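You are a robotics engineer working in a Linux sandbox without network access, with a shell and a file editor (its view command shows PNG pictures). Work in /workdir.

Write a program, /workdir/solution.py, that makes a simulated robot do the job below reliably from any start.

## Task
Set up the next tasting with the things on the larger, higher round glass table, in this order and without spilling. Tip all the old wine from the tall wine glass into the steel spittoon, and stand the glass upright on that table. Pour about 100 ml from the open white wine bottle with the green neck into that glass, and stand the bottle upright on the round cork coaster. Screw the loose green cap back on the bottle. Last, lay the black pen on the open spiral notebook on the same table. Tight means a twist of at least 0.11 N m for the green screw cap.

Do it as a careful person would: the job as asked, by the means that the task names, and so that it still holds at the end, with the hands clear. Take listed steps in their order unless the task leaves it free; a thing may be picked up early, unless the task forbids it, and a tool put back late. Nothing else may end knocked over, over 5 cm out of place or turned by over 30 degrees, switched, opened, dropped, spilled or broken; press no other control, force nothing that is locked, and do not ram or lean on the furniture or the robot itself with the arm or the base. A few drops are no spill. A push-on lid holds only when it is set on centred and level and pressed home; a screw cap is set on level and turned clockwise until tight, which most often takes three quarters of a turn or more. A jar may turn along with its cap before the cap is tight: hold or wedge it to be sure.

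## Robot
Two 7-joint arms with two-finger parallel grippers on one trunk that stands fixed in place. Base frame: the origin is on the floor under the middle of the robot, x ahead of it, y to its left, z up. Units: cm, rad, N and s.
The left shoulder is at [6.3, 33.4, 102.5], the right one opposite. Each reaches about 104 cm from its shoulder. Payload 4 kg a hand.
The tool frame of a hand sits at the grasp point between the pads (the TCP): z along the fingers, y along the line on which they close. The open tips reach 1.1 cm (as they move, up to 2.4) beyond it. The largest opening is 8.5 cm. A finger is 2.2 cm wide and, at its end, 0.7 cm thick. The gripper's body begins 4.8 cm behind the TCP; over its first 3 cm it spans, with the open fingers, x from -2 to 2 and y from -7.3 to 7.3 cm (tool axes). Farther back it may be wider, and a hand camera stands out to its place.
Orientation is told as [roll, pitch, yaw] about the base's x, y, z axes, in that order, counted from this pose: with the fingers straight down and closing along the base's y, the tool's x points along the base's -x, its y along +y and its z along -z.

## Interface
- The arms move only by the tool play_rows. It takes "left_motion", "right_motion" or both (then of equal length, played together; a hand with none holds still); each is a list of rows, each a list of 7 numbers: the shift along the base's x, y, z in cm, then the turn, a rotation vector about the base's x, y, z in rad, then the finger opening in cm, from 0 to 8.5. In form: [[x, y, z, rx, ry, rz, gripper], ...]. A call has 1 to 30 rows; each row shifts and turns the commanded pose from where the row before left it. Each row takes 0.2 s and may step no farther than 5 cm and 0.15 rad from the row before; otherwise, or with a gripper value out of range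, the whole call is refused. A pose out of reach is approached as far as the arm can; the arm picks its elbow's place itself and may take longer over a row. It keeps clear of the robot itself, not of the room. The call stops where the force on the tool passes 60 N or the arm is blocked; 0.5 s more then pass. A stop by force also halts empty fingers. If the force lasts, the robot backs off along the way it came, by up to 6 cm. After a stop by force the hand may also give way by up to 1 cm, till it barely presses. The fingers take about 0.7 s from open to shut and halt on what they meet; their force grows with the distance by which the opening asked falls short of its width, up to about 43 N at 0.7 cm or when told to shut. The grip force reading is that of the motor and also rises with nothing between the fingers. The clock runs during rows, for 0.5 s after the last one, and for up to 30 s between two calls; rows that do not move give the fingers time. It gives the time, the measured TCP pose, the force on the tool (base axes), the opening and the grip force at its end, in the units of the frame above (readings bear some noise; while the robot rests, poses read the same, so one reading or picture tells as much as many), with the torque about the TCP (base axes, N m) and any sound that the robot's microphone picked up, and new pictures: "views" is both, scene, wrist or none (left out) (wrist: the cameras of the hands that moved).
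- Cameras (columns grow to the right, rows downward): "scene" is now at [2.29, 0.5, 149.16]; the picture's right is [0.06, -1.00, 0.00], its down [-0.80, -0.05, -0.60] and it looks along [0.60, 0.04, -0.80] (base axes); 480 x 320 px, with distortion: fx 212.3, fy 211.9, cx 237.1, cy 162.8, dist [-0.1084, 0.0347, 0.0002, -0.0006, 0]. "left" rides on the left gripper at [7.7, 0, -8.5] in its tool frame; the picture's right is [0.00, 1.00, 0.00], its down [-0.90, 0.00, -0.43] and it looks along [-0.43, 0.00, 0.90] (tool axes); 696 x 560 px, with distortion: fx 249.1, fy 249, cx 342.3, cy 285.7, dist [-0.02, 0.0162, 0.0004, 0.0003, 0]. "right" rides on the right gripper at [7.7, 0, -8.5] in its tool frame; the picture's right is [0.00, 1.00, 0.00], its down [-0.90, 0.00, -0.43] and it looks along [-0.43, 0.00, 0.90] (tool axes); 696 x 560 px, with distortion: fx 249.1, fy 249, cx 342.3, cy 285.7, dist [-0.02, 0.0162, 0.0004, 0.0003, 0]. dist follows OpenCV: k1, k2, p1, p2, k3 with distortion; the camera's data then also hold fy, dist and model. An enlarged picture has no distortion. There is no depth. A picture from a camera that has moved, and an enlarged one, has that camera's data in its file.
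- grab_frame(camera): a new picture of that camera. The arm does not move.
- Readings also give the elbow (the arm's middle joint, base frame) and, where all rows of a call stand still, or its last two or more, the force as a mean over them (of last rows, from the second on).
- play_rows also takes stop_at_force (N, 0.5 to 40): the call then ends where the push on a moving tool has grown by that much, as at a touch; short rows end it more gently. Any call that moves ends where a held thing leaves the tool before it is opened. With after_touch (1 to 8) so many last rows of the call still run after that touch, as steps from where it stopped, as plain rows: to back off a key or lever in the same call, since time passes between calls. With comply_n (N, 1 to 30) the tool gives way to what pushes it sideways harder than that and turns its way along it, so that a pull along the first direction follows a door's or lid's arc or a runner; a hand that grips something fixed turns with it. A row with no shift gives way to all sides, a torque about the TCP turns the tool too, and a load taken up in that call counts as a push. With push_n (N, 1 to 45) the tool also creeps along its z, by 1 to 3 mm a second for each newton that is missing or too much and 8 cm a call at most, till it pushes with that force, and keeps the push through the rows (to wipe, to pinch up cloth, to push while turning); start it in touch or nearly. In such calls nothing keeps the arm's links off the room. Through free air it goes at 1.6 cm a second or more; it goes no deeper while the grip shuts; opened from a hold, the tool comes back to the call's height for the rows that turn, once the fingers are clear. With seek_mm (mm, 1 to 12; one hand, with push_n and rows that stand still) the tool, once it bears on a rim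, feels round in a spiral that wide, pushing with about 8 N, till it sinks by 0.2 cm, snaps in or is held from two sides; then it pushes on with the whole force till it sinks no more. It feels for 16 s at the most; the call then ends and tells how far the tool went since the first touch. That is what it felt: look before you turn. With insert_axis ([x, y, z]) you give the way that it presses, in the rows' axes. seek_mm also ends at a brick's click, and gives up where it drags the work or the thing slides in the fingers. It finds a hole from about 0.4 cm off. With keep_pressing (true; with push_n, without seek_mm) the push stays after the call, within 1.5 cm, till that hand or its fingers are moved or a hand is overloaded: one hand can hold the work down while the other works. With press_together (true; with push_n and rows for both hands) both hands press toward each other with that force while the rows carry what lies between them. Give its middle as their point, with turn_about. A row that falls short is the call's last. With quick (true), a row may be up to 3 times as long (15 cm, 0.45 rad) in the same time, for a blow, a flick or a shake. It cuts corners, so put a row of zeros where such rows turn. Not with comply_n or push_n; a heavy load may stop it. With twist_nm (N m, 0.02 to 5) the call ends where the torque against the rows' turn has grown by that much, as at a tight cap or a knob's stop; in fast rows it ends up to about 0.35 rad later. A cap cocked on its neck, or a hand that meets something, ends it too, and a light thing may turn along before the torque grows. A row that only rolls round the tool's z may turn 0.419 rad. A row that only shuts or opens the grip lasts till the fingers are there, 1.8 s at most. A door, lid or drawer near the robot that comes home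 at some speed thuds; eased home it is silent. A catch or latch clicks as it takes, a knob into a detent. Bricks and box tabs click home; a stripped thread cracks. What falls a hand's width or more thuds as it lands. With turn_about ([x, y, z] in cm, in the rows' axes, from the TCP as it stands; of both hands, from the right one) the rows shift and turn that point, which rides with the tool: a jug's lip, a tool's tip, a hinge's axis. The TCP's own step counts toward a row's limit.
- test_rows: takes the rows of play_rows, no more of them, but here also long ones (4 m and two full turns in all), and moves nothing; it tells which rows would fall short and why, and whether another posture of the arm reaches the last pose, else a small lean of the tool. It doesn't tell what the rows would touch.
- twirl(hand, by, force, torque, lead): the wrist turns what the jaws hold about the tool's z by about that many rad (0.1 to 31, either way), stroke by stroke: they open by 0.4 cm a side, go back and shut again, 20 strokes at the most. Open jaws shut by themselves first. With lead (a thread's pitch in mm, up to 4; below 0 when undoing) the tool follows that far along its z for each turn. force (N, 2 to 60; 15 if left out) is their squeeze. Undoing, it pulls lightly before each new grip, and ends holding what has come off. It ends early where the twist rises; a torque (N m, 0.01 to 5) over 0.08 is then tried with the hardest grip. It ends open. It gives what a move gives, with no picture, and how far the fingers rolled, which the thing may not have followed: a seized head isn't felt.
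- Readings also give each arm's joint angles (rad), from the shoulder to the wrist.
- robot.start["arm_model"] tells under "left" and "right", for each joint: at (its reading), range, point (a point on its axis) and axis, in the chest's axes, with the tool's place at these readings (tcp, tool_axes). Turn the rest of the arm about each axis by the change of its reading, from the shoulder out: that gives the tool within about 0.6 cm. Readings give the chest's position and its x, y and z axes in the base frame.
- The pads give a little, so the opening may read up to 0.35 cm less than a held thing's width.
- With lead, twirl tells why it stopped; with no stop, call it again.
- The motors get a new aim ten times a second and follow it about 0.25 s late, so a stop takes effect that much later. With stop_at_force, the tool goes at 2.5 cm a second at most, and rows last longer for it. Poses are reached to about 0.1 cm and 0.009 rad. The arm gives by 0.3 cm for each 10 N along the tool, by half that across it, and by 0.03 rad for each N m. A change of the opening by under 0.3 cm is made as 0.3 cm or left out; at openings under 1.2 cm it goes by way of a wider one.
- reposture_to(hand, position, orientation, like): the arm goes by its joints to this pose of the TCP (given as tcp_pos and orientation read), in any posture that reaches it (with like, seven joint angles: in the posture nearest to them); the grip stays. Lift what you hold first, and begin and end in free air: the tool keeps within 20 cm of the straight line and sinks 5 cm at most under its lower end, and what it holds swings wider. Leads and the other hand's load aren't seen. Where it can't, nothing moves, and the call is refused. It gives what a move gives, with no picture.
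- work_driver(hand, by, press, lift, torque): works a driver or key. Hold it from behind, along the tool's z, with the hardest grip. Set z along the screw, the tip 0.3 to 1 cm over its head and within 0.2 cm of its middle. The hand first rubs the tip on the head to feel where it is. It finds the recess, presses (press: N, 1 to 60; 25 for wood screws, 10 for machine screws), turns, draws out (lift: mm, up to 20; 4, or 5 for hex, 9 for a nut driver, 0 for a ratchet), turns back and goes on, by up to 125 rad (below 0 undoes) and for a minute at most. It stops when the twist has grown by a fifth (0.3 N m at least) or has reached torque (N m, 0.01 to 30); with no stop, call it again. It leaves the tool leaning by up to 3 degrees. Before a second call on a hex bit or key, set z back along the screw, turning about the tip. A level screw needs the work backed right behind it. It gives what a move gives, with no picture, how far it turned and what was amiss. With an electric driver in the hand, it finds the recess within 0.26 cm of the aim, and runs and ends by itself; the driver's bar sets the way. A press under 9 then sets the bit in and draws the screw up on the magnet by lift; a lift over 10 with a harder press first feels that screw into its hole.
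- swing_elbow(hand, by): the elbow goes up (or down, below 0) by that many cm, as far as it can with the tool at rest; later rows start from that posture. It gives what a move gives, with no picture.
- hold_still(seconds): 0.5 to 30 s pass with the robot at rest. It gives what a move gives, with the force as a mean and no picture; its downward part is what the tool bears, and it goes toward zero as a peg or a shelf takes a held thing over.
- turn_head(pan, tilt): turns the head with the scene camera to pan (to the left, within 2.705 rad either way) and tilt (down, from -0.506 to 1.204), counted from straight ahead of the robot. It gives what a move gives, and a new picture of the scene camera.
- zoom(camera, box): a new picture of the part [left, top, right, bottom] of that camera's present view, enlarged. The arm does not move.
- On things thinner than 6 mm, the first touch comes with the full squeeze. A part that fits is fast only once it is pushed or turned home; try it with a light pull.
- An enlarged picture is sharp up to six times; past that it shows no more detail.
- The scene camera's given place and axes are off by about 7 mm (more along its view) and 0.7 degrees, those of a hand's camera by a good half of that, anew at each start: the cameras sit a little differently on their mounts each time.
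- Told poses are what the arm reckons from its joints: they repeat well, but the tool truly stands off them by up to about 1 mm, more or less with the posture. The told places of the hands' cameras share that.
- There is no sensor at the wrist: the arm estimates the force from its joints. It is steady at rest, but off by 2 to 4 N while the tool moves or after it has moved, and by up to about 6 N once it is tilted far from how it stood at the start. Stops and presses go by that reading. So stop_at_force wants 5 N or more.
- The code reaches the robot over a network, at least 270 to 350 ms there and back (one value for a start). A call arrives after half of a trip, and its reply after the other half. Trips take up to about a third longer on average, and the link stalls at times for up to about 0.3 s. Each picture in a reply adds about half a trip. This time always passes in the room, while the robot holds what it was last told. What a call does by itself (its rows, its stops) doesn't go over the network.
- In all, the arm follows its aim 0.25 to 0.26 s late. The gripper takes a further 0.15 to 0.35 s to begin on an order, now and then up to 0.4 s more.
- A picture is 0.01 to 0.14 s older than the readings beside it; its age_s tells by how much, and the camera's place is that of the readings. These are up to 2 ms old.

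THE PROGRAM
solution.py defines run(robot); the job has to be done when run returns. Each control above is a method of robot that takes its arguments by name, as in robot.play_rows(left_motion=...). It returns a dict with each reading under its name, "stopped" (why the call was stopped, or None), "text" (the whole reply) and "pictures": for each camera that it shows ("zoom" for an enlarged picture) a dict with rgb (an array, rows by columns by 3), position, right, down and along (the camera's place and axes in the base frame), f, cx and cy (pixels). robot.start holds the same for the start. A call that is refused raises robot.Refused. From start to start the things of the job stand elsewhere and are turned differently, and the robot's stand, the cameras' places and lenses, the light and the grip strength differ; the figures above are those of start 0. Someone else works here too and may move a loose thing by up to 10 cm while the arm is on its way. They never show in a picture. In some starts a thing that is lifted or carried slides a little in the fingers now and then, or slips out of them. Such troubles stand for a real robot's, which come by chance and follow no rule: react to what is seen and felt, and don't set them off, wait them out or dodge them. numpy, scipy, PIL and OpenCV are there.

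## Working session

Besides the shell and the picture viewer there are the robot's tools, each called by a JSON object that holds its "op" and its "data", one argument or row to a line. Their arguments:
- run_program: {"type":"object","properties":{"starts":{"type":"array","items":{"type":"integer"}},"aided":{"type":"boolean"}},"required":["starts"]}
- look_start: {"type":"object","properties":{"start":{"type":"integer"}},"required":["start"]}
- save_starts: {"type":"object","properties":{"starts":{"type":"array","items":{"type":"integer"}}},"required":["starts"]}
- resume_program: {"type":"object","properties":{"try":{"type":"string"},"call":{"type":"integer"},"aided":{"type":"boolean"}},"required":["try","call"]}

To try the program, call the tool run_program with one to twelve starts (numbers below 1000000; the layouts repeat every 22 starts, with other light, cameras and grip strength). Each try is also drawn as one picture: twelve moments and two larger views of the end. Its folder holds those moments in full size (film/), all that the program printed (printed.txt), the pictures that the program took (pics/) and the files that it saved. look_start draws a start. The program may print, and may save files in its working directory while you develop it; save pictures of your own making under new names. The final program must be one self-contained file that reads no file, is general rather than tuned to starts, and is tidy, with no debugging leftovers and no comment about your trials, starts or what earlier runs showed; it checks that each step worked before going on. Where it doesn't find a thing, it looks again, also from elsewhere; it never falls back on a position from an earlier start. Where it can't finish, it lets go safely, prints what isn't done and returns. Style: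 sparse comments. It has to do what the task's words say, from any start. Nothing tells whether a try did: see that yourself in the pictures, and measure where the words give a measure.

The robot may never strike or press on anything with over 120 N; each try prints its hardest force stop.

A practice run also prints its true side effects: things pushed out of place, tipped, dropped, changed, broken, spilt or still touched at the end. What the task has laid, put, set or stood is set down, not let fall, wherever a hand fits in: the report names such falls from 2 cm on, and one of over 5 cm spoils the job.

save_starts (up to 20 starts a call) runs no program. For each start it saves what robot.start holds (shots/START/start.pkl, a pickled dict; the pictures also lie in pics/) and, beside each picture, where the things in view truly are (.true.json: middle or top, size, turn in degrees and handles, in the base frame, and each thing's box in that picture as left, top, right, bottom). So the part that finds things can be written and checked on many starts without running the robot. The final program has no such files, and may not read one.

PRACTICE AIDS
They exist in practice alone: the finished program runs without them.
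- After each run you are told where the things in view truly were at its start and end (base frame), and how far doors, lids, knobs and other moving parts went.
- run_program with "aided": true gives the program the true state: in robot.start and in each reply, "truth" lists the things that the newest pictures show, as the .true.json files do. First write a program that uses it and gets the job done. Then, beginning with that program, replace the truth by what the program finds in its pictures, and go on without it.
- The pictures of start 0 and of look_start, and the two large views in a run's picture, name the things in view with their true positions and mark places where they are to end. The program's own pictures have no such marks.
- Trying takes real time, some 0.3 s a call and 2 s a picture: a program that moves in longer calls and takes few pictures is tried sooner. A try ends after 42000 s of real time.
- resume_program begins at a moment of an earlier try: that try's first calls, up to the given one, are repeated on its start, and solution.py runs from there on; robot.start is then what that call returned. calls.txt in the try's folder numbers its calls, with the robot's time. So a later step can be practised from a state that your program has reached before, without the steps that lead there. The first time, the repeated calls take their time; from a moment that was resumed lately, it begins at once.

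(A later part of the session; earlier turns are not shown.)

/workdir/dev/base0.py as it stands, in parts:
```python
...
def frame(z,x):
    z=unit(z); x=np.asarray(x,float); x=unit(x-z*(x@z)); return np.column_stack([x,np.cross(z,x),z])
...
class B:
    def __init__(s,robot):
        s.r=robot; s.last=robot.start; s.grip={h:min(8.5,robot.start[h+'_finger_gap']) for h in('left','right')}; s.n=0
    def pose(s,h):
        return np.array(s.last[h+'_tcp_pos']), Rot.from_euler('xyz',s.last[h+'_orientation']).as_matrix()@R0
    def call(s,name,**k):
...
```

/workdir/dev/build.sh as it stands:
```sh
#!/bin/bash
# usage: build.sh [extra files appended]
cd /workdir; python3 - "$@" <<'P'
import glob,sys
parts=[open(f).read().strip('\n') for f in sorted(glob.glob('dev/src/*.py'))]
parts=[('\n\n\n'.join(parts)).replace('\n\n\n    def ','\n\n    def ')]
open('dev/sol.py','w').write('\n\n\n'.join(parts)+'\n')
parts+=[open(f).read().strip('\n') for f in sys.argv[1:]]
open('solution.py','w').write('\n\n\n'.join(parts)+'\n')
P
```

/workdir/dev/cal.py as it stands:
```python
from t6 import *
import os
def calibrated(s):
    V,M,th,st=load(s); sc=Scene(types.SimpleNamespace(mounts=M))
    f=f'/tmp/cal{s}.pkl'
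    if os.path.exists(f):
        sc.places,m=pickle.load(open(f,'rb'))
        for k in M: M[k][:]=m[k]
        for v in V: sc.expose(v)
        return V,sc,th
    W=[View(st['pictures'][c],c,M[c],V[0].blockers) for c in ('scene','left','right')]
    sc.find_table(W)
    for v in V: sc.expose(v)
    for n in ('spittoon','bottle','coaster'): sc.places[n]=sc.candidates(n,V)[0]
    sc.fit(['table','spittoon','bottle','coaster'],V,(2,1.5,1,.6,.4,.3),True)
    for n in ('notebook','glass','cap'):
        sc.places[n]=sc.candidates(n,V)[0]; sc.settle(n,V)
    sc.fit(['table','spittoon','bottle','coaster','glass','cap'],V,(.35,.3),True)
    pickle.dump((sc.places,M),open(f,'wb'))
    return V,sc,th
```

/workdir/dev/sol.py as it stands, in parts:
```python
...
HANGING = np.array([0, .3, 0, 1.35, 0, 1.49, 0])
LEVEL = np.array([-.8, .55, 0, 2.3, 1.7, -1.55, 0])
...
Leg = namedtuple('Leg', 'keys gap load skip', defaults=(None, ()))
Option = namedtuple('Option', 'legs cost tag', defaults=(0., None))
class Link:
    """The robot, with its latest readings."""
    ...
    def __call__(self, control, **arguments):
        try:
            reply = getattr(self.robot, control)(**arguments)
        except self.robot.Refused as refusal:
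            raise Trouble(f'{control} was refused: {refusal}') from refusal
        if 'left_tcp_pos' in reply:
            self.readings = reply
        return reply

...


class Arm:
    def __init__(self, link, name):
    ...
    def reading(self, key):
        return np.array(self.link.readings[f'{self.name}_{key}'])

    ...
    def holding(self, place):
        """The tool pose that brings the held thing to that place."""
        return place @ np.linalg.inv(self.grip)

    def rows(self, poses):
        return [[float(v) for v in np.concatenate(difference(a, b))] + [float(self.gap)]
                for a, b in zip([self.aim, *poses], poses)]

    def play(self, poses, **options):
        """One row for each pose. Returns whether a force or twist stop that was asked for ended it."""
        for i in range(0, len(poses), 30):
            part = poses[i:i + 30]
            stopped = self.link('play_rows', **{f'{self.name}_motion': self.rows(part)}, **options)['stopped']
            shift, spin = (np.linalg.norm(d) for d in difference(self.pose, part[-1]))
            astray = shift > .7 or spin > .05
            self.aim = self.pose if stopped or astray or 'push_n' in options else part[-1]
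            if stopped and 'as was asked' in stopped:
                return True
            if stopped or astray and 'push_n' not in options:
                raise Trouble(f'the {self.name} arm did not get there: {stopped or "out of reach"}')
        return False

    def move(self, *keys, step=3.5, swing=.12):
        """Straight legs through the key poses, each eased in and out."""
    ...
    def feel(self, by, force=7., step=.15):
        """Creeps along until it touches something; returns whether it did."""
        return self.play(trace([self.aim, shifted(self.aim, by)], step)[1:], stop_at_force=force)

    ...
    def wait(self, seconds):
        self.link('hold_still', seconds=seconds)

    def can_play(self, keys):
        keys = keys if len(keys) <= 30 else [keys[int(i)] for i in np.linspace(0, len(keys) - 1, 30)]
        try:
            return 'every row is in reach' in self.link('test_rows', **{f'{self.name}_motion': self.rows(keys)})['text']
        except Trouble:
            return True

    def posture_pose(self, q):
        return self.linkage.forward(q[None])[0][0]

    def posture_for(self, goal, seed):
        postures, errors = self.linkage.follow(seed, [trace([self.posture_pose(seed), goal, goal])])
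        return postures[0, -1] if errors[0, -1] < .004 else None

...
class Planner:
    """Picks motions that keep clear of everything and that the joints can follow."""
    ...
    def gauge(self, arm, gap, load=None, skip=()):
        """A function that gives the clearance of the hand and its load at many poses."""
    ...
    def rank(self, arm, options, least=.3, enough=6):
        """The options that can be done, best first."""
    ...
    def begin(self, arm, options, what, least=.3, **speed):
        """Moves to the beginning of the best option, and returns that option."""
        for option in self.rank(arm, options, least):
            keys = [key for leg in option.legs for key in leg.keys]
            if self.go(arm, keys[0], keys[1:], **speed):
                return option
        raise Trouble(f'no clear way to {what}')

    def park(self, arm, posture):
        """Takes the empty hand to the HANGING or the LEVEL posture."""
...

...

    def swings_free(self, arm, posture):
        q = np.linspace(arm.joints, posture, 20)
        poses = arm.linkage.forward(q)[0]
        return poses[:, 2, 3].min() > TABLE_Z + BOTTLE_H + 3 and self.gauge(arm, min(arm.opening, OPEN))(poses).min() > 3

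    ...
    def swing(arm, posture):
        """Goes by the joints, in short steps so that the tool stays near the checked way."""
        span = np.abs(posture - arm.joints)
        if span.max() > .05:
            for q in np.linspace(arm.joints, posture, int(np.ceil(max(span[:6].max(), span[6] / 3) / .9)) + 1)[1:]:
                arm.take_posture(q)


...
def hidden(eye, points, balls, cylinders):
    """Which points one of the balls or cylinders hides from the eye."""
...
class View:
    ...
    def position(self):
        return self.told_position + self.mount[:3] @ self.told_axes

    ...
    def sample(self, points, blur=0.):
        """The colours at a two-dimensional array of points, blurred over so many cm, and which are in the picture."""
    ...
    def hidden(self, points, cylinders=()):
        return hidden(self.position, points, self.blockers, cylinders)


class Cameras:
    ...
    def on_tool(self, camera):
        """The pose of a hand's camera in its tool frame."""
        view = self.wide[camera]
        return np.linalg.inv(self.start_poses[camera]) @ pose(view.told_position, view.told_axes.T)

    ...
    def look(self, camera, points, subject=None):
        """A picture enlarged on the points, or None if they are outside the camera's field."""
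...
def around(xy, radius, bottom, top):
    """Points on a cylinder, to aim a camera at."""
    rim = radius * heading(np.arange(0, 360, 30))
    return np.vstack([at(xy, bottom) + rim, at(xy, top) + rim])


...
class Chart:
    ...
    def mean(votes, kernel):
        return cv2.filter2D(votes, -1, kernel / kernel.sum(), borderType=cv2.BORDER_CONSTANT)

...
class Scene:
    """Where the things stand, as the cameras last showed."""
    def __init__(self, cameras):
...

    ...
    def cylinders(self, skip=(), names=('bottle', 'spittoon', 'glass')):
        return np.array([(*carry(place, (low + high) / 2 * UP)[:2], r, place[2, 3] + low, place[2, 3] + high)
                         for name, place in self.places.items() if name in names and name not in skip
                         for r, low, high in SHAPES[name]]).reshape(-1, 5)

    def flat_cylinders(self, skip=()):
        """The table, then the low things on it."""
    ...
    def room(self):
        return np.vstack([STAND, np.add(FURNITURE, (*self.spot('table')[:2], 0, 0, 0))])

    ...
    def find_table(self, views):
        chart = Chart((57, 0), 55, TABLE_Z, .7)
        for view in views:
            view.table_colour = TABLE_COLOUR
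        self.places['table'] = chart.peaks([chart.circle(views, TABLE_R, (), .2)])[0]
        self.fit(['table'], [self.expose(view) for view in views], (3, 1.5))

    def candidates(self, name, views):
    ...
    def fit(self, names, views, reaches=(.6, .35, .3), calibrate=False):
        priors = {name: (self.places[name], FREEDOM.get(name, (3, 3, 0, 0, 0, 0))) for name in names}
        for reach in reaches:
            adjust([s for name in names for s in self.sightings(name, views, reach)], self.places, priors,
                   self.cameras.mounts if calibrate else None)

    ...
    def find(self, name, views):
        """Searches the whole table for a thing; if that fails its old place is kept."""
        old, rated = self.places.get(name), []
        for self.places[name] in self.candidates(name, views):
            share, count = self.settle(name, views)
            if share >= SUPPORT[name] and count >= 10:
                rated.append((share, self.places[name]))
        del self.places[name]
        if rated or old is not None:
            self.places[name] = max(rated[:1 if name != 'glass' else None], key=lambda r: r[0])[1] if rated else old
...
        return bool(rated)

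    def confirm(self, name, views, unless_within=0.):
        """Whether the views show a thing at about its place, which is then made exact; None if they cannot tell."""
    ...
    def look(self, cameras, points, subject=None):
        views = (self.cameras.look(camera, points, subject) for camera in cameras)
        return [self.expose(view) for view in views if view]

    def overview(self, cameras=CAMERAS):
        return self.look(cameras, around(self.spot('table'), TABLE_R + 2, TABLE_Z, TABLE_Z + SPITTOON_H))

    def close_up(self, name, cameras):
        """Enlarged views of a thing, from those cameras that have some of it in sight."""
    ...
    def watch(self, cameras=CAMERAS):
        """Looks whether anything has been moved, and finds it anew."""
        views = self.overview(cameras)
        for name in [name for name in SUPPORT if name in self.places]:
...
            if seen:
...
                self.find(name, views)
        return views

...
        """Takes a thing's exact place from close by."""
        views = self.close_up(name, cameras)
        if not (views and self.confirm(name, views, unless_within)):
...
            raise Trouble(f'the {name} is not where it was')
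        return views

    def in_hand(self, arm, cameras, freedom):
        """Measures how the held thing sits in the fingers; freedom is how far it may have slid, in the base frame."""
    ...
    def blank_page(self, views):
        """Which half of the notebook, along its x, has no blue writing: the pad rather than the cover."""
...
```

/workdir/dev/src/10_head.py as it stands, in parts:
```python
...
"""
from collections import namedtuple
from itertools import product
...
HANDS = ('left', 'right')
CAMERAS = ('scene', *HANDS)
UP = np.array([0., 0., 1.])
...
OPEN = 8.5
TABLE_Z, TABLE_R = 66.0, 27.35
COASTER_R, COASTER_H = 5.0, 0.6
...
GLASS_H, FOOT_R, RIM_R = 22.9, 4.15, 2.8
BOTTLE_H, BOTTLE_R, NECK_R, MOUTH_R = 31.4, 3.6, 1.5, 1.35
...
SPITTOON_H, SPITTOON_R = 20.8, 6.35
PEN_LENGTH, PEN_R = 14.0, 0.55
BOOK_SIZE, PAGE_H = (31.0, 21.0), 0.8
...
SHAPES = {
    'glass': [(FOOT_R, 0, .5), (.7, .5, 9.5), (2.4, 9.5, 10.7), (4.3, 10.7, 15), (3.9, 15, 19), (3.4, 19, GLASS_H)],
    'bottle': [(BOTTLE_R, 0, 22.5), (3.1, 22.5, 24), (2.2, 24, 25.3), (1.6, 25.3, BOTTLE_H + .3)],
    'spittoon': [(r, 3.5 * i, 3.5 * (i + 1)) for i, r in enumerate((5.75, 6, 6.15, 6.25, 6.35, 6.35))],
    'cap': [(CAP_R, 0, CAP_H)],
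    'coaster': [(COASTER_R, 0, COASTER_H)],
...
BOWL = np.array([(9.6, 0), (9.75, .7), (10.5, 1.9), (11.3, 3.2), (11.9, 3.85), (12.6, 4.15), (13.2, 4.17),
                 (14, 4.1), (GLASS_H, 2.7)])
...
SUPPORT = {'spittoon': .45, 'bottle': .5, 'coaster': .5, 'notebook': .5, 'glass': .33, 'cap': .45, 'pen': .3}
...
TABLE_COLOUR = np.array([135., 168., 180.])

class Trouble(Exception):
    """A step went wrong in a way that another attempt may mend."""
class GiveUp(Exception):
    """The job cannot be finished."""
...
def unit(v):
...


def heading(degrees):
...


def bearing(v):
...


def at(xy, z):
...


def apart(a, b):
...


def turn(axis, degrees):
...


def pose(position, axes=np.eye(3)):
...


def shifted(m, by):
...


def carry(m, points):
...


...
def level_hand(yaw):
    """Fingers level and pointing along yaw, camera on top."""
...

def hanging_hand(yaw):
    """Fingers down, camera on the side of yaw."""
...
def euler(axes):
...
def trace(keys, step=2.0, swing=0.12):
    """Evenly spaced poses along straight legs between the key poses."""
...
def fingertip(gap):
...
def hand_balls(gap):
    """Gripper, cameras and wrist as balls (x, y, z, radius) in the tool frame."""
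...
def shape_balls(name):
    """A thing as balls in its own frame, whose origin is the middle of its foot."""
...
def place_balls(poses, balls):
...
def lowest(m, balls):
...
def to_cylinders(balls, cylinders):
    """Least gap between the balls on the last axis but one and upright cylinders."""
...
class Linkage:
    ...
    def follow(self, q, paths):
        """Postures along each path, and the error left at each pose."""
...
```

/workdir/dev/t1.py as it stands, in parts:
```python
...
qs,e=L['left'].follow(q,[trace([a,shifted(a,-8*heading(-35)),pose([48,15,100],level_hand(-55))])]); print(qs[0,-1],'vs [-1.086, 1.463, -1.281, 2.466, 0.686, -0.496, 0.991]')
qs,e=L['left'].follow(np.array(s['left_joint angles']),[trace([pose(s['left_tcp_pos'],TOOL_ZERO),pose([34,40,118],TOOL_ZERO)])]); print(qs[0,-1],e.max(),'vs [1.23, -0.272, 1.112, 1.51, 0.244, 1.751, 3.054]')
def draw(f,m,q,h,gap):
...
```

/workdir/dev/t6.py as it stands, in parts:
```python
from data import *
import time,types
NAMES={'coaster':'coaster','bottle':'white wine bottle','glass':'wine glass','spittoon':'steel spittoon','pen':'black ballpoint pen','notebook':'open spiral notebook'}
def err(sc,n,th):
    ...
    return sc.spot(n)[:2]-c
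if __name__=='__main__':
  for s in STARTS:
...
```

```bash
cd /workdir/dev; cat > src/50_steps.py <<'E'
# ---------------------------------------------------------------- handling

class Handler:
    """Looking round, taking things and putting them down."""

    def __init__(self, robot):
        self.link = Link(robot)
        self.arms = {name: Arm(self.link, name) for name in HANDS}
        self.left, self.right = self.arms.values()
        self.cameras = Cameras(self.link, self.arms)
        self.scene = Scene(self.cameras)
        self.planner = Planner(self.arms, self.scene)

    def views_from_above(self, vantage):
        """Takes the free hands to a vantage point over the table, and looks."""
        ahead, aside, height, yaw = VANTAGES[vantage % len(VANTAGES)]
        for arm in self.arms.values():
            if not arm.held:
                goal = pose(self.scene.spot('table') + (ahead, aside * arm.side, height), hanging_hand(yaw * arm.side))
                posture = arm.posture_for(goal, HANGING)
                if posture is not None and not (arm.aim[2, 2] < -.9 and self.planner.swings_free(arm, posture)):
                    self.planner.park(arm, HANGING)
                if posture is not None and self.planner.swings_free(arm, posture):
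                    self.planner.swing(arm, posture)
        return self.scene.overview()

    def survey(self):
        """Finds the table and the things on it, and with them how the cameras really sit."""
        scene = self.scene
        scene.find_table(list(self.cameras.wide.values()))
        views = scene.overview()
        for vantage in range(len(VANTAGES)):
            views += self.views_from_above(vantage)
            landmarks = ['spittoon', 'bottle', 'coaster']
            for name in landmarks:
                scene.places[name] = scene.candidates(name, views)[0]
            scene.fit(['table', *landmarks], views, (2, 1.5, 1, .6, .4, .3), calibrate=True)
            missing = [name for name in SUPPORT if not scene.find(name, views)]
            scene.fit([name for name in ('table', *SHAPES) if name not in missing], views, (.35, .3), calibrate=True)
            if not set(missing) - {'pen'}:
                return
            views = views[-3:]
        raise GiveUp(f'the {missing[0]} cannot be found')

    def seek(self, name, first=0):
        """Looks for a thing from one vantage point after another."""
        views = []
        for vantage in range(first, first + len(VANTAGES)):
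            views += self.views_from_above(vantage)
            if self.scene.find(name, views):
                return views
        raise GiveUp(f'the {name} cannot be found')

    def locate(self, name):
        """Makes sure that everything is where it is thought to be, and above all this thing."""
        views = self.scene.watch()
        if name in self.scene.lost or name not in self.scene.places:
            views = self.seek(name)
        return views

    def take(self, arm, name, options, least=.3):
        """Each option has a leg from a place to look from to the grasp, and one that lifts."""
        gap, width = GRASPS[name]
        arm.fingers(gap)
        reach, lift = self.planner.begin(arm, options, f'the {name}', least).legs[:2]
        planned = self.scene.places[name]
        self.scene.inspect(name, [arm.name])
        place = self.scene.places[name]
        mend = place @ np.linalg.inv(planned)
        arm.move(*(mend @ key for key in reach.keys), step=1.5)
        if abs(arm.fingers(0) - width) > .4:
            arm.fingers(gap)
            arm.move(mend @ reach.keys[0], step=1.5)
            self.scene.lost.add(name)
            raise Trouble(f'the fingers missed the {name}')
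        arm.held, arm.grip = name, np.linalg.inv(arm.pose) @ self.scene.places.pop(name)
        if name != 'spittoon':
            arm.grip[1, 3] -= carry(arm.grip, UP * np.linalg.inv(arm.grip)[2, 3])[1]
        arm.move(*(mend @ key for key in lift.keys[1:]), step=1)
        self.check_grip(arm)

    def check_grip(self, arm):
        if arm.held and abs(arm.opening - GRASPS[arm.held][1]) > .45:
            name, arm.held = arm.held, None
            self.scene.lost.add(name)
            raise Trouble(f'the {name} slipped out of the fingers')

    def lower(self, arm, surface):
        """Lowers the held thing until the surface bears it."""
        touched = None
        for _ in range(5):
            above = (arm.pose @ arm.grip)[2, 3] - surface
            if not arm.feel(-(above + 1.5) * UP):
                break
            above = (arm.pose @ arm.grip)[2, 3] - surface
            if above < .35 or touched is not None and touched - above < .3:
                return
            touched = above
        raise Trouble(f'the {arm.held} met nothing to stand on')

    def let_go(self, arm, surface, away):
        """Opens the fingers and draws them off, by a shift in the tool's frame."""
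        name, place = arm.held, arm.pose @ arm.grip
        arm.fingers(GRASPS[name][0])
        arm.held = None
        self.scene.places[name] = pose(at(place[:2, 3], surface), turn(UP, bearing(place[:3, 0])))
        arm.move(arm.aim @ pose(away), step=2)

    def side_grasps(self, name, height, pitches):
        """Ways to take an upright thing from the side."""
        place, (gap, width), options = self.scene.places[name], GRASPS[name], []
        nearest = min(self.scene.cylinders([name]), key=lambda c: apart(c, place[:2, 3]) - c[2])
        lift = 1.5 * UP + .6 * unit(at(place[:2, 3] - nearest[:2], 0))
        for yaw, pitch in product(range(-120, 121, 8), pitches):
            grasp = pose(place[:3, 3] + height * UP, level_hand(yaw) @ turn((0, -1, 0), pitch))
            legs = [Leg([grasp @ pose((0, 0, -9)), grasp], gap, None, (name,)), Leg([grasp, shifted(grasp, lift)], width, None, (name,))]
            options.append(Option(legs))
        return options

    def stand(self, arm, spots, surface, skip=()):
        """Stands the held thing on the first of the spots that the hand can serve."""
        name, load, options = arm.held, arm.load, []
        for (cost, spot), yaw in product(spots, range(0, 360, 8)):
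            down = arm.holding(pose(at(spot, surface), turn(UP, yaw)))
            if down[0, 2] > -.6:
                legs = [Leg([shifted(down, 3 * UP), down], arm.opening, load, ('table', *skip)),
                        Leg([down, down @ pose((0, 0, -9))], GRASPS[name][0], None, skip)]
                options.append(Option(legs, cost + abs(bearing(turn(UP, -bearing(arm.aim[:3, 2])) @ down[:3, 2])) / 30))
        self.planner.begin(arm, options, f'a place for the {name}')
        self.check_grip(arm)
E
cat > src/60_job.py <<'E'
# ---------------------------------------------------------------- the job

def tipped(lip, towards, degrees, height, radius, yaw):
    """The place of a vessel, turned by yaw and tipped towards a bearing, whose rim has its lowest point at lip."""
    tilt = turn(heading(towards + 90), degrees)
    return pose(lip - tilt @ (radius * heading(towards) + height * UP), tilt @ turn(UP, yaw))


def tipping_legs(grip, places, gap, load, skip):
    """From upright through the places; the first swing is about the hand."""
    keys = [place @ np.linalg.inv(grip) for place in places]
    upright = Rotation.align_vectors([UP], [places[0][:3, 2]])[0].as_matrix()
    return [Leg([pose(keys[0][:3, 3], upright @ keys[0][:3, :3]), *keys], gap, load, skip)]


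def millilitres(level):
    z = np.linspace(BOWL[0, 0], max(level, BOWL[0, 0]), 100)
    return float(np.mean(np.pi * np.interp(z, *BOWL.T) ** 2) * (z[-1] - z[0]))


class Gauge:
    """Reads the wine's level from a resting camera, by what has changed since the glass was empty."""

    def __init__(self, view, foot):
        self.heights, across = np.arange(9.6, 18, .04), np.arange(-4, 4, .08)
        self.distance, self.eye = apart(view.position, foot), view.position[2] - foot[2]
        self.points = foot + self.heights[:, None, None] * UP + across[:, None] * heading(bearing(foot - view.position) + 90)
        self.bowl = abs(across) < .85 * np.interp(self.heights, *BOWL.T)[:, None]
        self.empty = self.patch(view)

    def patch(self, view):
        return np.log(view.sample(self.points, .05)[0] + 25)

    def read(self, view):
        change = self.patch(view) - self.empty
        change = np.linalg.norm(change - np.median(change[self.heights > 15], (0, 1)), axis=-1)
        filled = (np.clip(change / .08 - 1.2, -1, 1) * self.bowl).sum(1)
        seen = self.heights[np.cumsum(filled).argmax()]
        behind = np.interp(seen, *BOWL.T) * .85 * np.sign(self.eye - seen)
        return millilitres(self.eye - (self.eye - seen) * (1 + behind / self.distance))


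class Tasting(Handler):
    def __init__(self, robot):
        super().__init__(robot)
        self.poured = 0.

    def empty_glass(self):
        arm, scene = self.right, self.scene
        if not arm.held:
            self.locate('glass')
            self.planner.ready(arm, LEVEL)
            self.take(arm, 'glass', self.side_grasps('glass', 6.3, (0, 9)))
        self.locate('spittoon')
        mouth, load, options = carry(scene.places['spittoon'], SPITTOON_H * UP), arm.load, []
        for towards, skew in product(range(0, 360, 15), (-90, -65, -40, 40, 65, 90)):
            yaw = towards + skew - bearing(np.linalg.inv(arm.grip)[:3, 2])
            places = [tipped(mouth - 1.2 * heading(towards) + (2 + max(0, 4.7 * np.tan(np.radians(98 - tilt)))) * UP,
                             towards, tilt, GLASS_H, RIM_R, yaw) for tilt in (65, 80, 96, 112, 130)]
            options.append(Option(tipping_legs(arm.grip, places, arm.opening, load, ()), (90 - abs(skew)) / 8))
        keys = self.planner.begin(arm, options, 'the spittoon').legs[0].keys
        self.check_grip(arm)
        scene.inspect('spittoon', CAMERAS)
        mend = carry(scene.places['spittoon'], SPITTOON_H * UP) - mouth
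        keys = [shifted(key, mend) for key in keys]
        try:
            arm.move(*keys[:2], swing=.08)
            arm.play(trace(keys[1:], 1, .03)[1:])
            arm.wait(3)
        finally:
            arm.move(*[key for key in keys if key[2, 0] >= arm.aim[2, 0] - .01][::-1], swing=.08)
        self.check_grip(arm)

    def bottle_at(self, glass, towards, tilt, yaw):
        over = 1.3 + 3.3 * max(0, np.tan(np.radians(90 - tilt)))
        return tipped(glass + .4 * heading(towards) + (GLASS_H + over) * UP, towards, tilt, BOTTLE_H, MOUTH_R, yaw)

    def pouring_options(self, glass, grip, skip):
        load, options = place_balls(grip, shape_balls('bottle')), []
        for towards, skew in product(range(-180, 1, 12), (30, 50, 70, 90, 105)):
            yaw = towards + skew - bearing(np.linalg.inv(grip)[:3, 2])
            places = [self.bottle_at(glass, towards, tilt, yaw) for tilt in (55, 70, 82, 97)]
            options.append(Option(tipping_legs(grip, places, GRASPS['bottle'][1], load, skip), abs(90 - skew) / 8, (towards, yaw)))
        return options

    def glass_spots(self):
        """Free spots for the glass where the bottle can get at it, each with a cost."""
        scene, table = self.scene, self.scene.spot('table')
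        spots = np.array([table + r * heading(a) for r in (9, 13, 17, 20.5) for a in range(150, 330, 10)])
        balls = np.pad(spots + .5 * UP, ((0, 0), (0, 1)), constant_values=FOOT_R)[:, None]
        low, tall = to_cylinders(balls, scene.flat_cylinders()[1:]), to_cylinders(balls + (0, 0, 14, 0), scene.cylinders())
        coaster = np.linalg.norm(spots - scene.spot('coaster'), axis=1)
        costs = np.maximum(0, 5 - low) ** 2 + np.maximum(0, 8 - tall) ** 2 + np.maximum(0, 19 - coaster) ** 2 / 2
        grip, found = np.linalg.inv(pose(BOTTLE_GRASP * UP, level_hand(0))), []
        for i in np.argsort(costs):
            if low[i] > 1 and tall[i] > 1.5 and all(apart(spots[i], other) > 3.9 for _, other in found):
                pours = self.planner.rank(self.left, self.pouring_options(spots[i], grip, ('arm', 'bottle')), enough=3)
                found.append((costs[i] + (pours[-1].cost if len(pours) == 3 else np.inf), spots[i]))
            if sum(cost < np.inf for cost, _ in found) == 5 or len(found) == 12:
                break
        return [(cost, spot) for cost, spot in found if cost < np.inf]

    def stand_glass(self):
        arm = self.right
        if arm.held:
            self.planner.ready(self.left, LEVEL)
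            self.scene.watch()
            self.stand(arm, self.glass_spots(), TABLE_Z)
            self.lower(arm, TABLE_Z)
            self.let_go(arm, TABLE_Z, (0, 0, -9))
        else:
            self.locate('glass')
        self.scene.inspect('glass', CAMERAS)

    def watch_glass(self, towards):
        """Brings the right hand's camera beside the glass, level with the mark, and returns a gauge."""
        arm, scene, options = self.right, self.scene, []
        glass, camera = scene.spot('glass'), self.cameras.on_tool('right')[:3, 3]
        for side, roll, pitch, distance in product(range(-170, -19, 10), (-90, 90), (0, 12), (22, 26)):
            axes = level_hand(side + 180) @ turn((0, -1, 0), pitch) @ turn(UP, roll)
            eye = glass + distance * heading(side) + 13 * UP
            if not hidden(eye, glass[None] + 12 * UP, np.zeros((0, 4)), scene.cylinders(['glass']) + (0, 0, 3, 0, 0))[0]:
                cost = max(0, 40 - abs(side - towards)) + max(0, abs(side - towards) - 90) + pitch / 6 + distance / 2
                options.append(Option([Leg([pose(eye - axes @ camera, axes)], arm.opening)], cost))
        self.planner.begin(arm, options, 'a view of the glass', 1.5)
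        scene.inspect('glass', ['right', 'scene'])

    def side_view(self):
        return self.scene.look(['right'], around(self.scene.spot('glass'), 5, TABLE_Z + 8, TABLE_Z + GLASS_H + 6), 'bottle')[0]

    def pour(self):
        arm, scene = self.left, self.scene
        if not arm.held:
            self.locate('bottle')
            self.planner.ready(arm, LEVEL)
            self.take(arm, 'bottle', self.side_grasps('bottle', BOTTLE_GRASP, (0,)), .2)
        self.locate('glass')
        best = self.planner.rank(arm, self.pouring_options(scene.spot('glass'), arm.grip, ('arm',)), enough=1)
        if not best:
            raise Trouble('no clear way to pour')
        self.watch_glass(best[0].tag[0])
        option = self.planner.begin(arm, self.pouring_options(scene.spot('glass'), arm.grip, ()), 'the glass')
        upright, first = option.legs[0].keys[:2]
        towards, yaw = option.tag

        def tilted(degrees):
            return arm.holding(self.bottle_at(scene.spot('glass'), towards, degrees, yaw))
        try:
            arm.move(trace([upright, first])[-4], swing=.08)
            self.check_grip(arm)
            scene.inspect('glass', ['right', 'scene'], .3)
            if not scene.in_hand(arm, ['right', 'scene'], (1.5, 1.5, 1.5, 0, 0, 0)):
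                raise Trouble('the neck of the bottle cannot be seen')
            arm.move(tilted(58), swing=.06)
            self.dose(arm, tilted, Gauge(self.side_view(), scene.spot('glass')), 58)
        finally:
            tilt = np.degrees(np.arccos((arm.aim @ arm.grip)[2, 2]))
            arm.move(*[tilted(t) for t in (70, 58) if t < tilt], upright, swing=.08)

    def dose(self, arm, tilted, gauge, tilt):
        """Tips the bottle little by little until the glass holds the measure."""
        start, rate, volume, now = self.poured, 0., self.poured, self.link.now()
        while tilt < 100:
            if rate < 4 or volume < 60 and rate < 7:
                tilt += 3 if tilt < 70 and volume < start + 2 else 1.4 if volume < start + 2 else .7
            arm.play([tilted(tilt)])
            before, then = volume, now
            volume, now = max(volume, start + gauge.read(self.side_view())), self.link.now()
            rate = (volume - before) / (now - then)
            print(f'tilt {tilt:.1f} t {now:.1f} v {volume:.1f} rate {rate:.1f}')
            if volume + rate * 1.2 >= MEASURE - 2:
                arm.play([tilted(tilt - 4), tilted(tilt - 8)])
                arm.wait(1.5)
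                self.poured = volume = start + gauge.read(self.side_view())
                print(f'settled {volume:.1f}')
                if volume > MEASURE - 8:
                    return
                rate, now = 0., self.link.now()
        raise GiveUp('the bottle is empty')

    def stand_bottle(self):
        arm, scene = self.left, self.scene
        if not arm.held:
            self.locate('bottle')
            self.planner.ready(arm, LEVEL)
            self.take(arm, 'bottle', self.side_grasps('bottle', BOTTLE_GRASP, (0,)), .2)
        self.planner.park(self.right, LEVEL)
        self.locate('coaster')
        coaster = scene.spot('coaster')
        spots = [(0, coaster)] + [(25 * r, coaster + r * heading(a)) for r in (.6, 1.2) for a in range(0, 360, 60)]
        self.stand(arm, spots, TABLE_Z + COASTER_H, ('coaster',))
        if scene.confirm('coaster', scene.close_up('coaster', CAMERAS)) is False:
            scene.lost.add('coaster')
            raise Trouble('the coaster is not where it was')
        arm.move(shifted(arm.aim, scene.spot('coaster') - coaster))
        self.lower(arm, TABLE_Z + COASTER_H)
        self.let_go(arm, TABLE_Z + COASTER_H, (0, 0, -9))
        self.planner.park(arm, LEVEL)
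        scene.inspect('bottle', CAMERAS)
        if apart(scene.spot('bottle'), scene.spot('coaster')) > 1.6:
            raise Trouble('the bottle does not stand on the coaster')
E
python3 - <<'E'
p='/workdir/dev/src/10_head.py'
s=open(p).read()
s=s.replace("TABLE_COLOUR = np","""# Places to look from, beside the table's middle: ahead, outward, up, and the camera's side.
VANTAGES = [(-9, 21, 45, 50), (3, 14, 43, 10), (-20, 16, 43, 110)]
# The opening with which the fingers come to a thing, and the one that they read when they hold it.
GRASPS = {'glass': (4.5, .6), 'bottle': (OPEN, 7.1), 'cap': (5.2, 3.15), 'pen': (3., 1.05), 'spittoon': (3., .4)}
BOTTLE_GRASP = 12.
MEASURE = 100.
TABLE_COLOUR = np""")
s=s.replace("from collections import namedtuple","import time\nfrom collections import namedtuple")
open(p,'w').write(s)
p='/workdir/dev/src/20_arm.py'
s=open(p).read()
s=s.replace('''        return reply


class Arm:''','''        return reply

    def now(self):
        return float(self.readings['time_s'])


class Arm:''')
s=s.replace('''    def swings_free(self, arm, posture):''','''    def ready(self, arm, posture):
        """Parks the hand only if it does not already point the way of that posture."""
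        if (arm.aim[2, 2] > -.35) != (posture is LEVEL) or arm.aim[2, 0] < .7 and posture is LEVEL:
            self.park(arm, posture)

    def swings_free(self, arm, posture):''')
open(p,'w').write(s)
p='/workdir/dev/src/40_scene.py'
s=open(p).read()
s=s.replace("self.cameras, self.places, self.table_colours = cameras, {}, {}","self.cameras, self.places, self.lost, self.table_colours = cameras, {}, set(), {}")
s=s.replace("""        return bool(rated)
""","""        (self.lost.discard if rated else self.lost.add)(name)
        return bool(rated)
""")
s=s.replace("""        for name in [name for name in SUPPORT if name in self.places]:
            if self.confirm(name, views, .6) is False:
                self.find(name, views)
""","""        for name in [name for name in SUPPORT if name in self.places]:
            seen = self.confirm(name, views, .6)
            if seen:
                self.lost.discard(name)
            elif seen is False or name in self.lost:
                self.find(name, views)
        return views
""")
s=s.replace("""    def inspect(self, name, cameras):""","""    def inspect(self, name, cameras, unless_within=0.):""")
s=s.replace("""self.confirm(name, views)):
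""","""self.confirm(name, views, unless_within)):
            self.lost.add(name)
""")
open(p,'w').write(s)
p='/workdir/dev/src/10_head.py'
s=open(p).read().replace("import time\n","")
open(p,'w').write(s)
E
cat > src/70_finish.py <<'E'
    def cap_bottle(self):
        arm, scene = self.left, self.scene
        if not arm.held:
            self.planner.ready(arm, HANGING)
            self.locate('cap')
            options = []
            for yaw in range(0, 360, 10):
                grasp = pose(scene.spot('cap') + CAP_GRASP * UP, hanging_hand(yaw))
                options.append(Option([Leg([shifted(grasp, 6 * UP), shifted(grasp, .6 * UP), grasp], GRASPS['cap'][0], None, ('cap',)),
                                       Leg([grasp, shifted(grasp, 3 * UP)], GRASPS['cap'][1], None, ('cap',))]))
            self.take(arm, 'cap', options)
        self.locate('bottle')
        mouth, load, options = scene.spot('bottle') + BOTTLE_H * UP, arm.load, []
        for yaw in range(0, 360, 15):
            over = arm.holding(pose(mouth + 2 * UP, turn(UP, yaw)))
            options.append(Option([Leg([over @ pose((0, 0, 0), turn(UP, a)) for a in (0, 120, 240)], arm.opening, load)]))
        self.planner.begin(arm, options, 'the neck of the bottle')
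        self.check_grip(arm)
        if not scene.in_hand(arm, ['left'], (.5, .5, 0, 0, 0, 0)):
            raise Trouble('the cap cannot be seen in the fingers')
        scene.inspect('bottle', ['left'])
        mouth = scene.spot('bottle') + BOTTLE_H * UP
        arm.move(shifted(arm.aim, mouth + .4 * UP - (arm.aim @ arm.grip)[:3, 3]), step=.8)

        def depth():
            return mouth[2] - (arm.pose @ arm.grip)[2, 3]
        arm.feel(-2.2 * UP, 10, .1)
        print('cap depth', depth(), arm.reading('contact_force'))
        if depth() < .7:
            arm.play([arm.aim] * 5, push_n=10, seek_mm=4)
            print('cap depth', depth(), arm.reading('contact_force'))
        if depth() < .7:
            arm.move(shifted(arm.aim, 3 * UP), step=1)
            raise Trouble('the cap did not go onto the neck')
        try:
            self.screw(arm, depth)
        finally:
            arm.move(shifted(arm.aim, .4 * UP))
            arm.fingers(GRASPS['cap'][0])
            arm.held = None
            arm.move(shifted(arm.aim, 5 * UP), step=1.5)

    def label(self):
        """What the cameras see of the bottle's label: a brightness for each point, NaN where it is hidden."""
        foot, seen = self.scene.spot('bottle'), []
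        for view in self.scene.look(['scene', 'right'], around(foot, BOTTLE_R, foot[2] + 2, foot[2] + 18)):
            points = foot + BOTTLE_R * heading(bearing(view.position - foot) + np.arange(-55, 56, 3)) + np.arange(3, 18, .2)[:, None, None] * UP
            colours, inside = view.sample(points, .15)
            seen.append(np.where(inside & ~view.hidden(points, self.scene.cylinders(['bottle'])), np.log(colours + 25).mean(-1), np.nan))
        return np.concatenate(seen)

    def screw(self, arm, depth):
        """Turns the cap while pressing on it. Pressed so, the bottle only turns along at twice the twist that is wanted."""
        before = self.label()
        for stroke in range(14):
            if self.link.readings[f"{arm.name} joints allow a turn about the tool's z of"][0] < 1.8:
                arm.move(shifted(arm.aim, .4 * UP))
                arm.fingers(GRASPS['cap'][1] + 1.2)
                arm.move(*[self.about_neck(arm, a) for a in (120, 240)], swing=.15)
                arm.fingers(0)
                arm.move(shifted(arm.aim, -.3 * UP))
            arm.play([arm.aim] * 4 + [self.about_neck(arm, -a) for a in np.linspace(9, 90, 10)] + [self.about_neck(arm, -90)] * 2, push_n=15)
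            after = self.label()
            a, b = (np.diff(x, axis=1) for x in (before, after))
            both = np.isfinite(a + b)
            likeness = np.corrcoef(a[both], b[both])[0, 1] if both.sum() > 300 else np.nan
            print('stroke', stroke, 'depth', depth(), 'likeness', likeness, both.sum(), arm.reading('contact_force'), arm.reading('torque'),
                  self.link.readings[f"{arm.name} joints allow a turn about the tool's z of"])
            if likeness < .5:
                return
            before = after
        raise GiveUp('the cap does not get tight')

    @staticmethod
    def about_neck(arm, degrees):
        axis = (arm.aim @ arm.grip)[:3, 3]
        return pose(axis, turn(UP, degrees)) @ pose(-axis) @ arm.aim

    def pen_grasps(self):
        """Tool poses in the pen's frame, and what each costs."""
        for along, side, tilt in product((0, -2, 2, -4, 4), (0, 180), (0, -15, 15, -30, 30, -45, 45)):
            grasp = pose((0, 0, 0), hanging_hand(side) @ turn((0, 1, 0), tilt))
            corners = carry(grasp, [(x, 0, fingertip(GRASPS['pen'][1])) for x in (-1.1, 1.1)])
            tip = corners.mean(0) if tilt == 0 else corners[corners[:, 2].argmin()]
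            yield shifted(grasp, (along, 0, .15) - tip), along ** 2 / 3 + abs(tilt) / 6

    def laying_options(self, grip, page, skip):
        """Ways to lay the pen on the page, over the table."""
        scene, options = self.scene, []
        load, fingers = place_balls(grip, shape_balls('pen')), hand_balls(GRASPS['pen'][0])
        for x, y, yaw, roll in product((5.5, 8, 10.5), (-5, -2.5, 0, 2.5, 5), range(0, 360, 20), (0, -25, 25)):
            flat = pose((page * x, y, PAGE_H + .3), turn(UP, yaw))
            ends = carry(flat, [(-7, 0, 0), (7, 0, 0)])
            margin = min(np.min(page * ends[:, 0] - 1.5), np.min(np.array(BOOK_SIZE) / 2 - np.abs(ends[:, :2])))
            place = scene.places['notebook'] @ flat @ pose(PEN_R * UP, turn((1, 0, 0), roll)) @ pose(-PEN_R * UP)
            out = apart(place[:3, 3], scene.spot('table'))
            down = place @ np.linalg.inv(grip)
            if margin > .8 and out < TABLE_R - 2 and down[0, 2] > -.3:
                down = shifted(down, max(0, TABLE_Z + PAGE_H + .3 - lowest(down, fingers)) * UP)
                legs = [Leg([shifted(down, 5 * UP), down], GRASPS['pen'][0], load, ('notebook', *skip))]
                options.append(Option(legs, max(0, 3 - margin) * 2 + max(0, out - 20) + abs(roll) / 4))
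        return options

    def take_pen(self, page):
        """Takes the pen with a grasp from which it can be laid on the page. Returns the arm, or None if there is no room."""
        place, (gap, width), offers = self.scene.places['pen'], GRASPS['pen'], []
        for arm in self.arms.values():
            options = []
            for local, cost in self.pen_grasps():
                grasp = place @ local
                legs = [Leg([shifted(grasp @ pose((0, 0, -4)), 3 * UP), grasp @ pose((0, 0, -1.5)), grasp], gap, None, ('pen',)),
                        Leg([grasp, shifted(grasp, 3 * UP)], width, None, ('pen',))]
                options.append(Option(legs, cost, np.linalg.inv(local)))
            for option in self.planner.rank(arm, options, enough=5):
                lays = self.planner.rank(arm, self.laying_options(option.tag, page, ('arm', 'pen')), enough=2)
                if len(lays) == 2:
                    offers.append((option.cost + lays[1].cost, arm, option))
                if sum(a is arm for _, a, _ in offers) == 2:
                    break
        if offers:
            arm = min(offers, key=lambda offer: offer[0])[1]
            self.take(arm, 'pen', [option._replace(cost=cost) for cost, a, option in offers if a is arm])
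            return arm

    def lay_pen(self):
        scene = self.scene
        arm = next((arm for arm in self.arms.values() if arm.held == 'pen'), None)
        if not arm:
            self.page = scene.blank_page(self.seek('pen'))
            for hand in self.arms.values():
                self.planner.park(hand, HANGING)
            arm = self.take_pen(self.page)
            if not arm:
                raise GiveUp('there is no room to take the pen')
        self.locate('notebook')
        planned = scene.places['notebook']
        over, down = self.planner.begin(arm, self.laying_options(arm.grip, self.page, ()), 'the notebook').legs[0].keys
        self.check_grip(arm)
        scene.inspect('notebook', CAMERAS)
        arm.move(scene.places['notebook'] @ np.linalg.inv(planned) @ down, step=1)
        self.let_go(arm, TABLE_Z + PAGE_H, (0, 0, -7))
        scene.inspect('pen', [arm.name])
        self.planner.park(arm, HANGING)


def run(robot):
    job = Tasting(robot)
    for step in (job.survey, job.empty_glass, job.stand_glass, job.pour, job.stand_bottle, job.cap_bottle, job.lay_pen):
        for attempt in range(3):
            try:
                step()
                print('done', step.__name__, job.link.now())
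                break
            except Trouble as trouble:
                print('trouble', step.__name__, job.link.now(), trouble)
        else:
            return
E
python3 - <<'E'
p='/workdir/dev/src/10_head.py'
s=open(p).read().replace("BOTTLE_GRASP = 12.","BOTTLE_GRASP, CAP_GRASP = 12., 2.7")
open(p,'w').write(s)
p='/workdir/dev/build.sh'
s=open(p).read()
s=s.replace("open('dev/sol.py'","parts=[('\\n\\n\\n'.join(parts)).replace('\\n\\n\\n    def ','\\n\\n    def ')]\nopen('dev/sol.py'")
open(p,'w').write(s)
E
./build.sh; python3 -c "import sol"
```

```text
(no output)
```

```bash
cd /workdir/dev; cat > fake.py <<'E'
# kinematic stand-in for the robot: tests planning only
from cal import *
import traceback
class Fake:
    class Refused(Exception): pass
    def __init__(s,start): s.start=start; s.r={k:v for k,v in start.items()}; s.job=None; s.calls=0; s.width=None
    def setq(s,h,q):
        m=s.job.arms[h].posture_pose(q); s.r=dict(s.r); s.r[h+'_tcp_pos']=m[:3,3]; s.r[h+'_orientation']=euler(m[:3,:3]); s.r[h+'_joint angles']=q
        s.r[h+" joints allow a turn about the tool's z of"]=[3.1-q[6],q[6]+3.1]
    def keys(s,h,rows):
        m=s.job.arms[h].aim; K=[m]
        for r in rows: m=pose(m[:3,3]+r[:3],Rotation.from_rotvec(r[3:6]).as_matrix()@m[:3,:3]); K.append(m)
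        return K
    def play_rows(s,left_motion=None,right_motion=None,stop_at_force=None,**k):
        h='left' if left_motion else 'right'; rows=left_motion or right_motion; a=s.job.arms[h]; s.calls+=1
        assert len(rows)<=30 and all(np.linalg.norm(r[:3])<=5 and np.linalg.norm(r[3:6])<=(.419 if abs(unit(np.array(r[3:6])+1e-12)@a.aim[:3,2])>.999 else .15)+1e-6 for r in rows),rows
        K=s.keys(h,rows); stopped=None
        if stop_at_force and a.held:
            z={'glass':66,'bottle':66.6,'cap':97.0,'spittoon':66}[a.held]
            n=[i for i,m in enumerate(K) if (m@a.grip)[2,3]<z]
            if n: K=K[:n[0]+1]; stopped='as was asked'
        q,e=a.linkage.follow(a.joints,[trace(K+[K[-1]])]); s.setq(h,q[0,-1])
        if e.max()>.01: print('   !! lag',e.max().round(3))
        s.r[h+'_finger_gap']=rows[-1][6] or (GRASPS[a.held][1] if a.held else s.width); s.r['time_s']+=.2*len(rows)+.85; s.r['stopped']=stopped
        return s.r
    def test_rows(s,**k): return {'text':'every row is in reach'}
    def hold_still(s,seconds): return s.r
    def reposture_to(s,hand,position,orientation,like): s.calls+=1; s.setq(hand,np.array(like)); s.r['stopped']=None; s.r['time_s']+=2.5; return s.r
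def mock(s,verbose=True,edit=None):
    V,sc,th=calibrated(s); st=load(s)[3]; f=Fake(st); job=f.job=Tasting(f); S=job.scene
    S.places=dict(sc.places); t=th['black ballpoint pen']; S.places['pen']=pose(at(t['centre'],66),turn(UP,t['yaw']+90))
    page=sc.blank_page(V)
    if edit: edit(S)
    S.watch=S.overview=lambda *a:[]; S.inspect=lambda *a,**k:[]; S.in_hand=S.confirm=S.find=lambda *a:True; S.close_up=lambda *a:[]; S.blank_page=lambda v:page
    job.side_view=lambda:None; sol.Gauge=lambda *a:None
    job.dose=lambda arm,tilted,*a:arm.move(*[tilted(t) for t in (70,80,92)])
    job.label=lambda:np.random.rand(40,40)
    take=job.take
    def take2(arm,name,*a,**k): f.width=GRASPS[name][1]; return take(arm,name,*a,**k)
    job.take=take2
    begin=job.planner.begin; log=[]
    def begin2(arm,options,what,*a,**k):
        t0=time.process_time(); o=begin(arm,options,what,*a,**k); log.append(f'{what.split()[-1]}:{o.cost:.0f}/{time.process_time()-t0:.0f}s'); return o
    job.planner.begin=begin2
    job.views_from_above(0); t0=time.process_time(); sol.print=lambda *a:None
    for step in job.steps() if hasattr(job,'steps') else (job.empty_glass,job.stand_glass,job.pour,job.stand_bottle,job.cap_bottle,job.lay_pen):
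        try: step()
        except (Trouble,GiveUp) as e: log.append(f'\n    FAIL {step.__name__}: {e}'); break
    g=S.places.get('glass')
    print(s,f'{time.process_time()-t0:.0f}s calls {f.calls} t{f.r["time_s"]:.0f}',(g[:2,3]-S.spot('table')[:2]).round() if g is not None else '',' '.join(log),flush=True)
    return job
if __name__=='__main__':
    for s in [int(a) for a in sys.argv[1:]] or STARTS: mock(s)
E
export OMP_NUM_THREADS=1; timeout 500 python3 fake.py 22 30
```

```text
22 10s calls 83 t243 [-16. -13.] glass:0/0s spittoon:33/1s glass:36/1s bottle:0/0s glass:20/0s glass:60/1s bottle:0/0s cap:22/0s bottle:151/1s pen:75/1s notebook:15/1s
30 10s calls 83 t241 [ 16. -13.] glass:0/1s spittoon:33/1s glass:13/0s bottle:18/0s glass:14/0s glass:57/1s bottle:3/1s cap:22/0s bottle:151/1s pen:150/1s notebook:4/1s
```

```bash
cd /workdir/dev; export OMP_NUM_THREADS=1; (python3 fake.py > /tmp/fake.txt 2>&1 &)
```

```text
(no output)
```

{"op": "run_program", "data": {
  "starts": [44]
}}

```text
start 44: the program ran to its end; ended at 178 s after 92 calls; force stops 0; side effects: white wine is still touched; picture: runs/014_start44/film.png
truly, at the start (base frame, cm): wine glass middle [57.0, -22.0, 77.4], turned -90.0 degrees; steel spittoon middle [65.0, -14.0, 76.4], turned -90.0 degrees; high glass table top [65.0, -5.0, 66.0], turned -90.0 degrees; white wine bottle middle [52.7, 7.4, 81.7], turned 166.0 degrees; coaster middle [54.8, -5.5, 66.3], turned -167.0 degrees; open spiral notebook middle [82.9, 3.2, 66.6], turned -63.0 degrees
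truly, at the end (base frame, cm): wine glass middle [80.9, -18.4, 77.4], turned -79.0 degrees; steel spittoon middle [65.0, -14.0, 76.4], turned -90.0 degrees; high glass table top [65.0, -5.0, 66.0], turned -90.0 degrees; white wine bottle middle [88.8, -4.3, 82.6], turned -151.0 degrees; coaster middle [54.8, -5.5, 66.3], turned -167.0 degrees; black ballpoint pen middle [74.8, -19.7, 66.6], turned 1.0 degrees; open spiral notebook middle [82.9, 3.2, 66.6], turned -63.0 degrees; open spiral notebook cover middle [75.9, 17.3, 66.2], turned to -0.0 degrees (shut 180.0, open 0.0); green screw cap middle [64.0, 6.5, 66.9], turned -90.0 degrees; black leather lounge chair middle [116.8, 8.7, 51.7], turned to -0.0 degrees (shut 0.0, open 360.0); stained paper napkin middle [62.3, 23.7, 57.3], its own corners [[54.7, 21.5, 58.0], [64.6, 16.1, 57.3], [69.9, 26.0, 57.6], [59.9, 31.3, 57.2]], 100% lying open; high glass table middle [65.0, -5.0, 33.0], turned -90.0 degrees
truly, parts that move: open spiral notebook cover turns from 180 (shut) to 0 (open) degrees: 0 at the start, 0 to 0 on the way, -0 at the end; black leather lounge chair turns from 0 (shut) to 360 (open) degrees: -0 at the start, -0 to -0 on the way, -0 at the end
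done survey 26.6
done empty_glass 101.8
done stand_glass 134.2
trouble pour 162.9 the left arm did not get there: stopped in row 19 (left hand): the arm was blocked; the commanded pose is now the measured one
trouble pour 170.8 the left arm did not get there: stopped in row 4 (left hand): the arm was blocked; the commanded pose is now the measured one
trouble pour 178.2 the left arm did not get there: stopped in row 4 (left hand): the arm was blocked; the commanded pose is now the measured one
```

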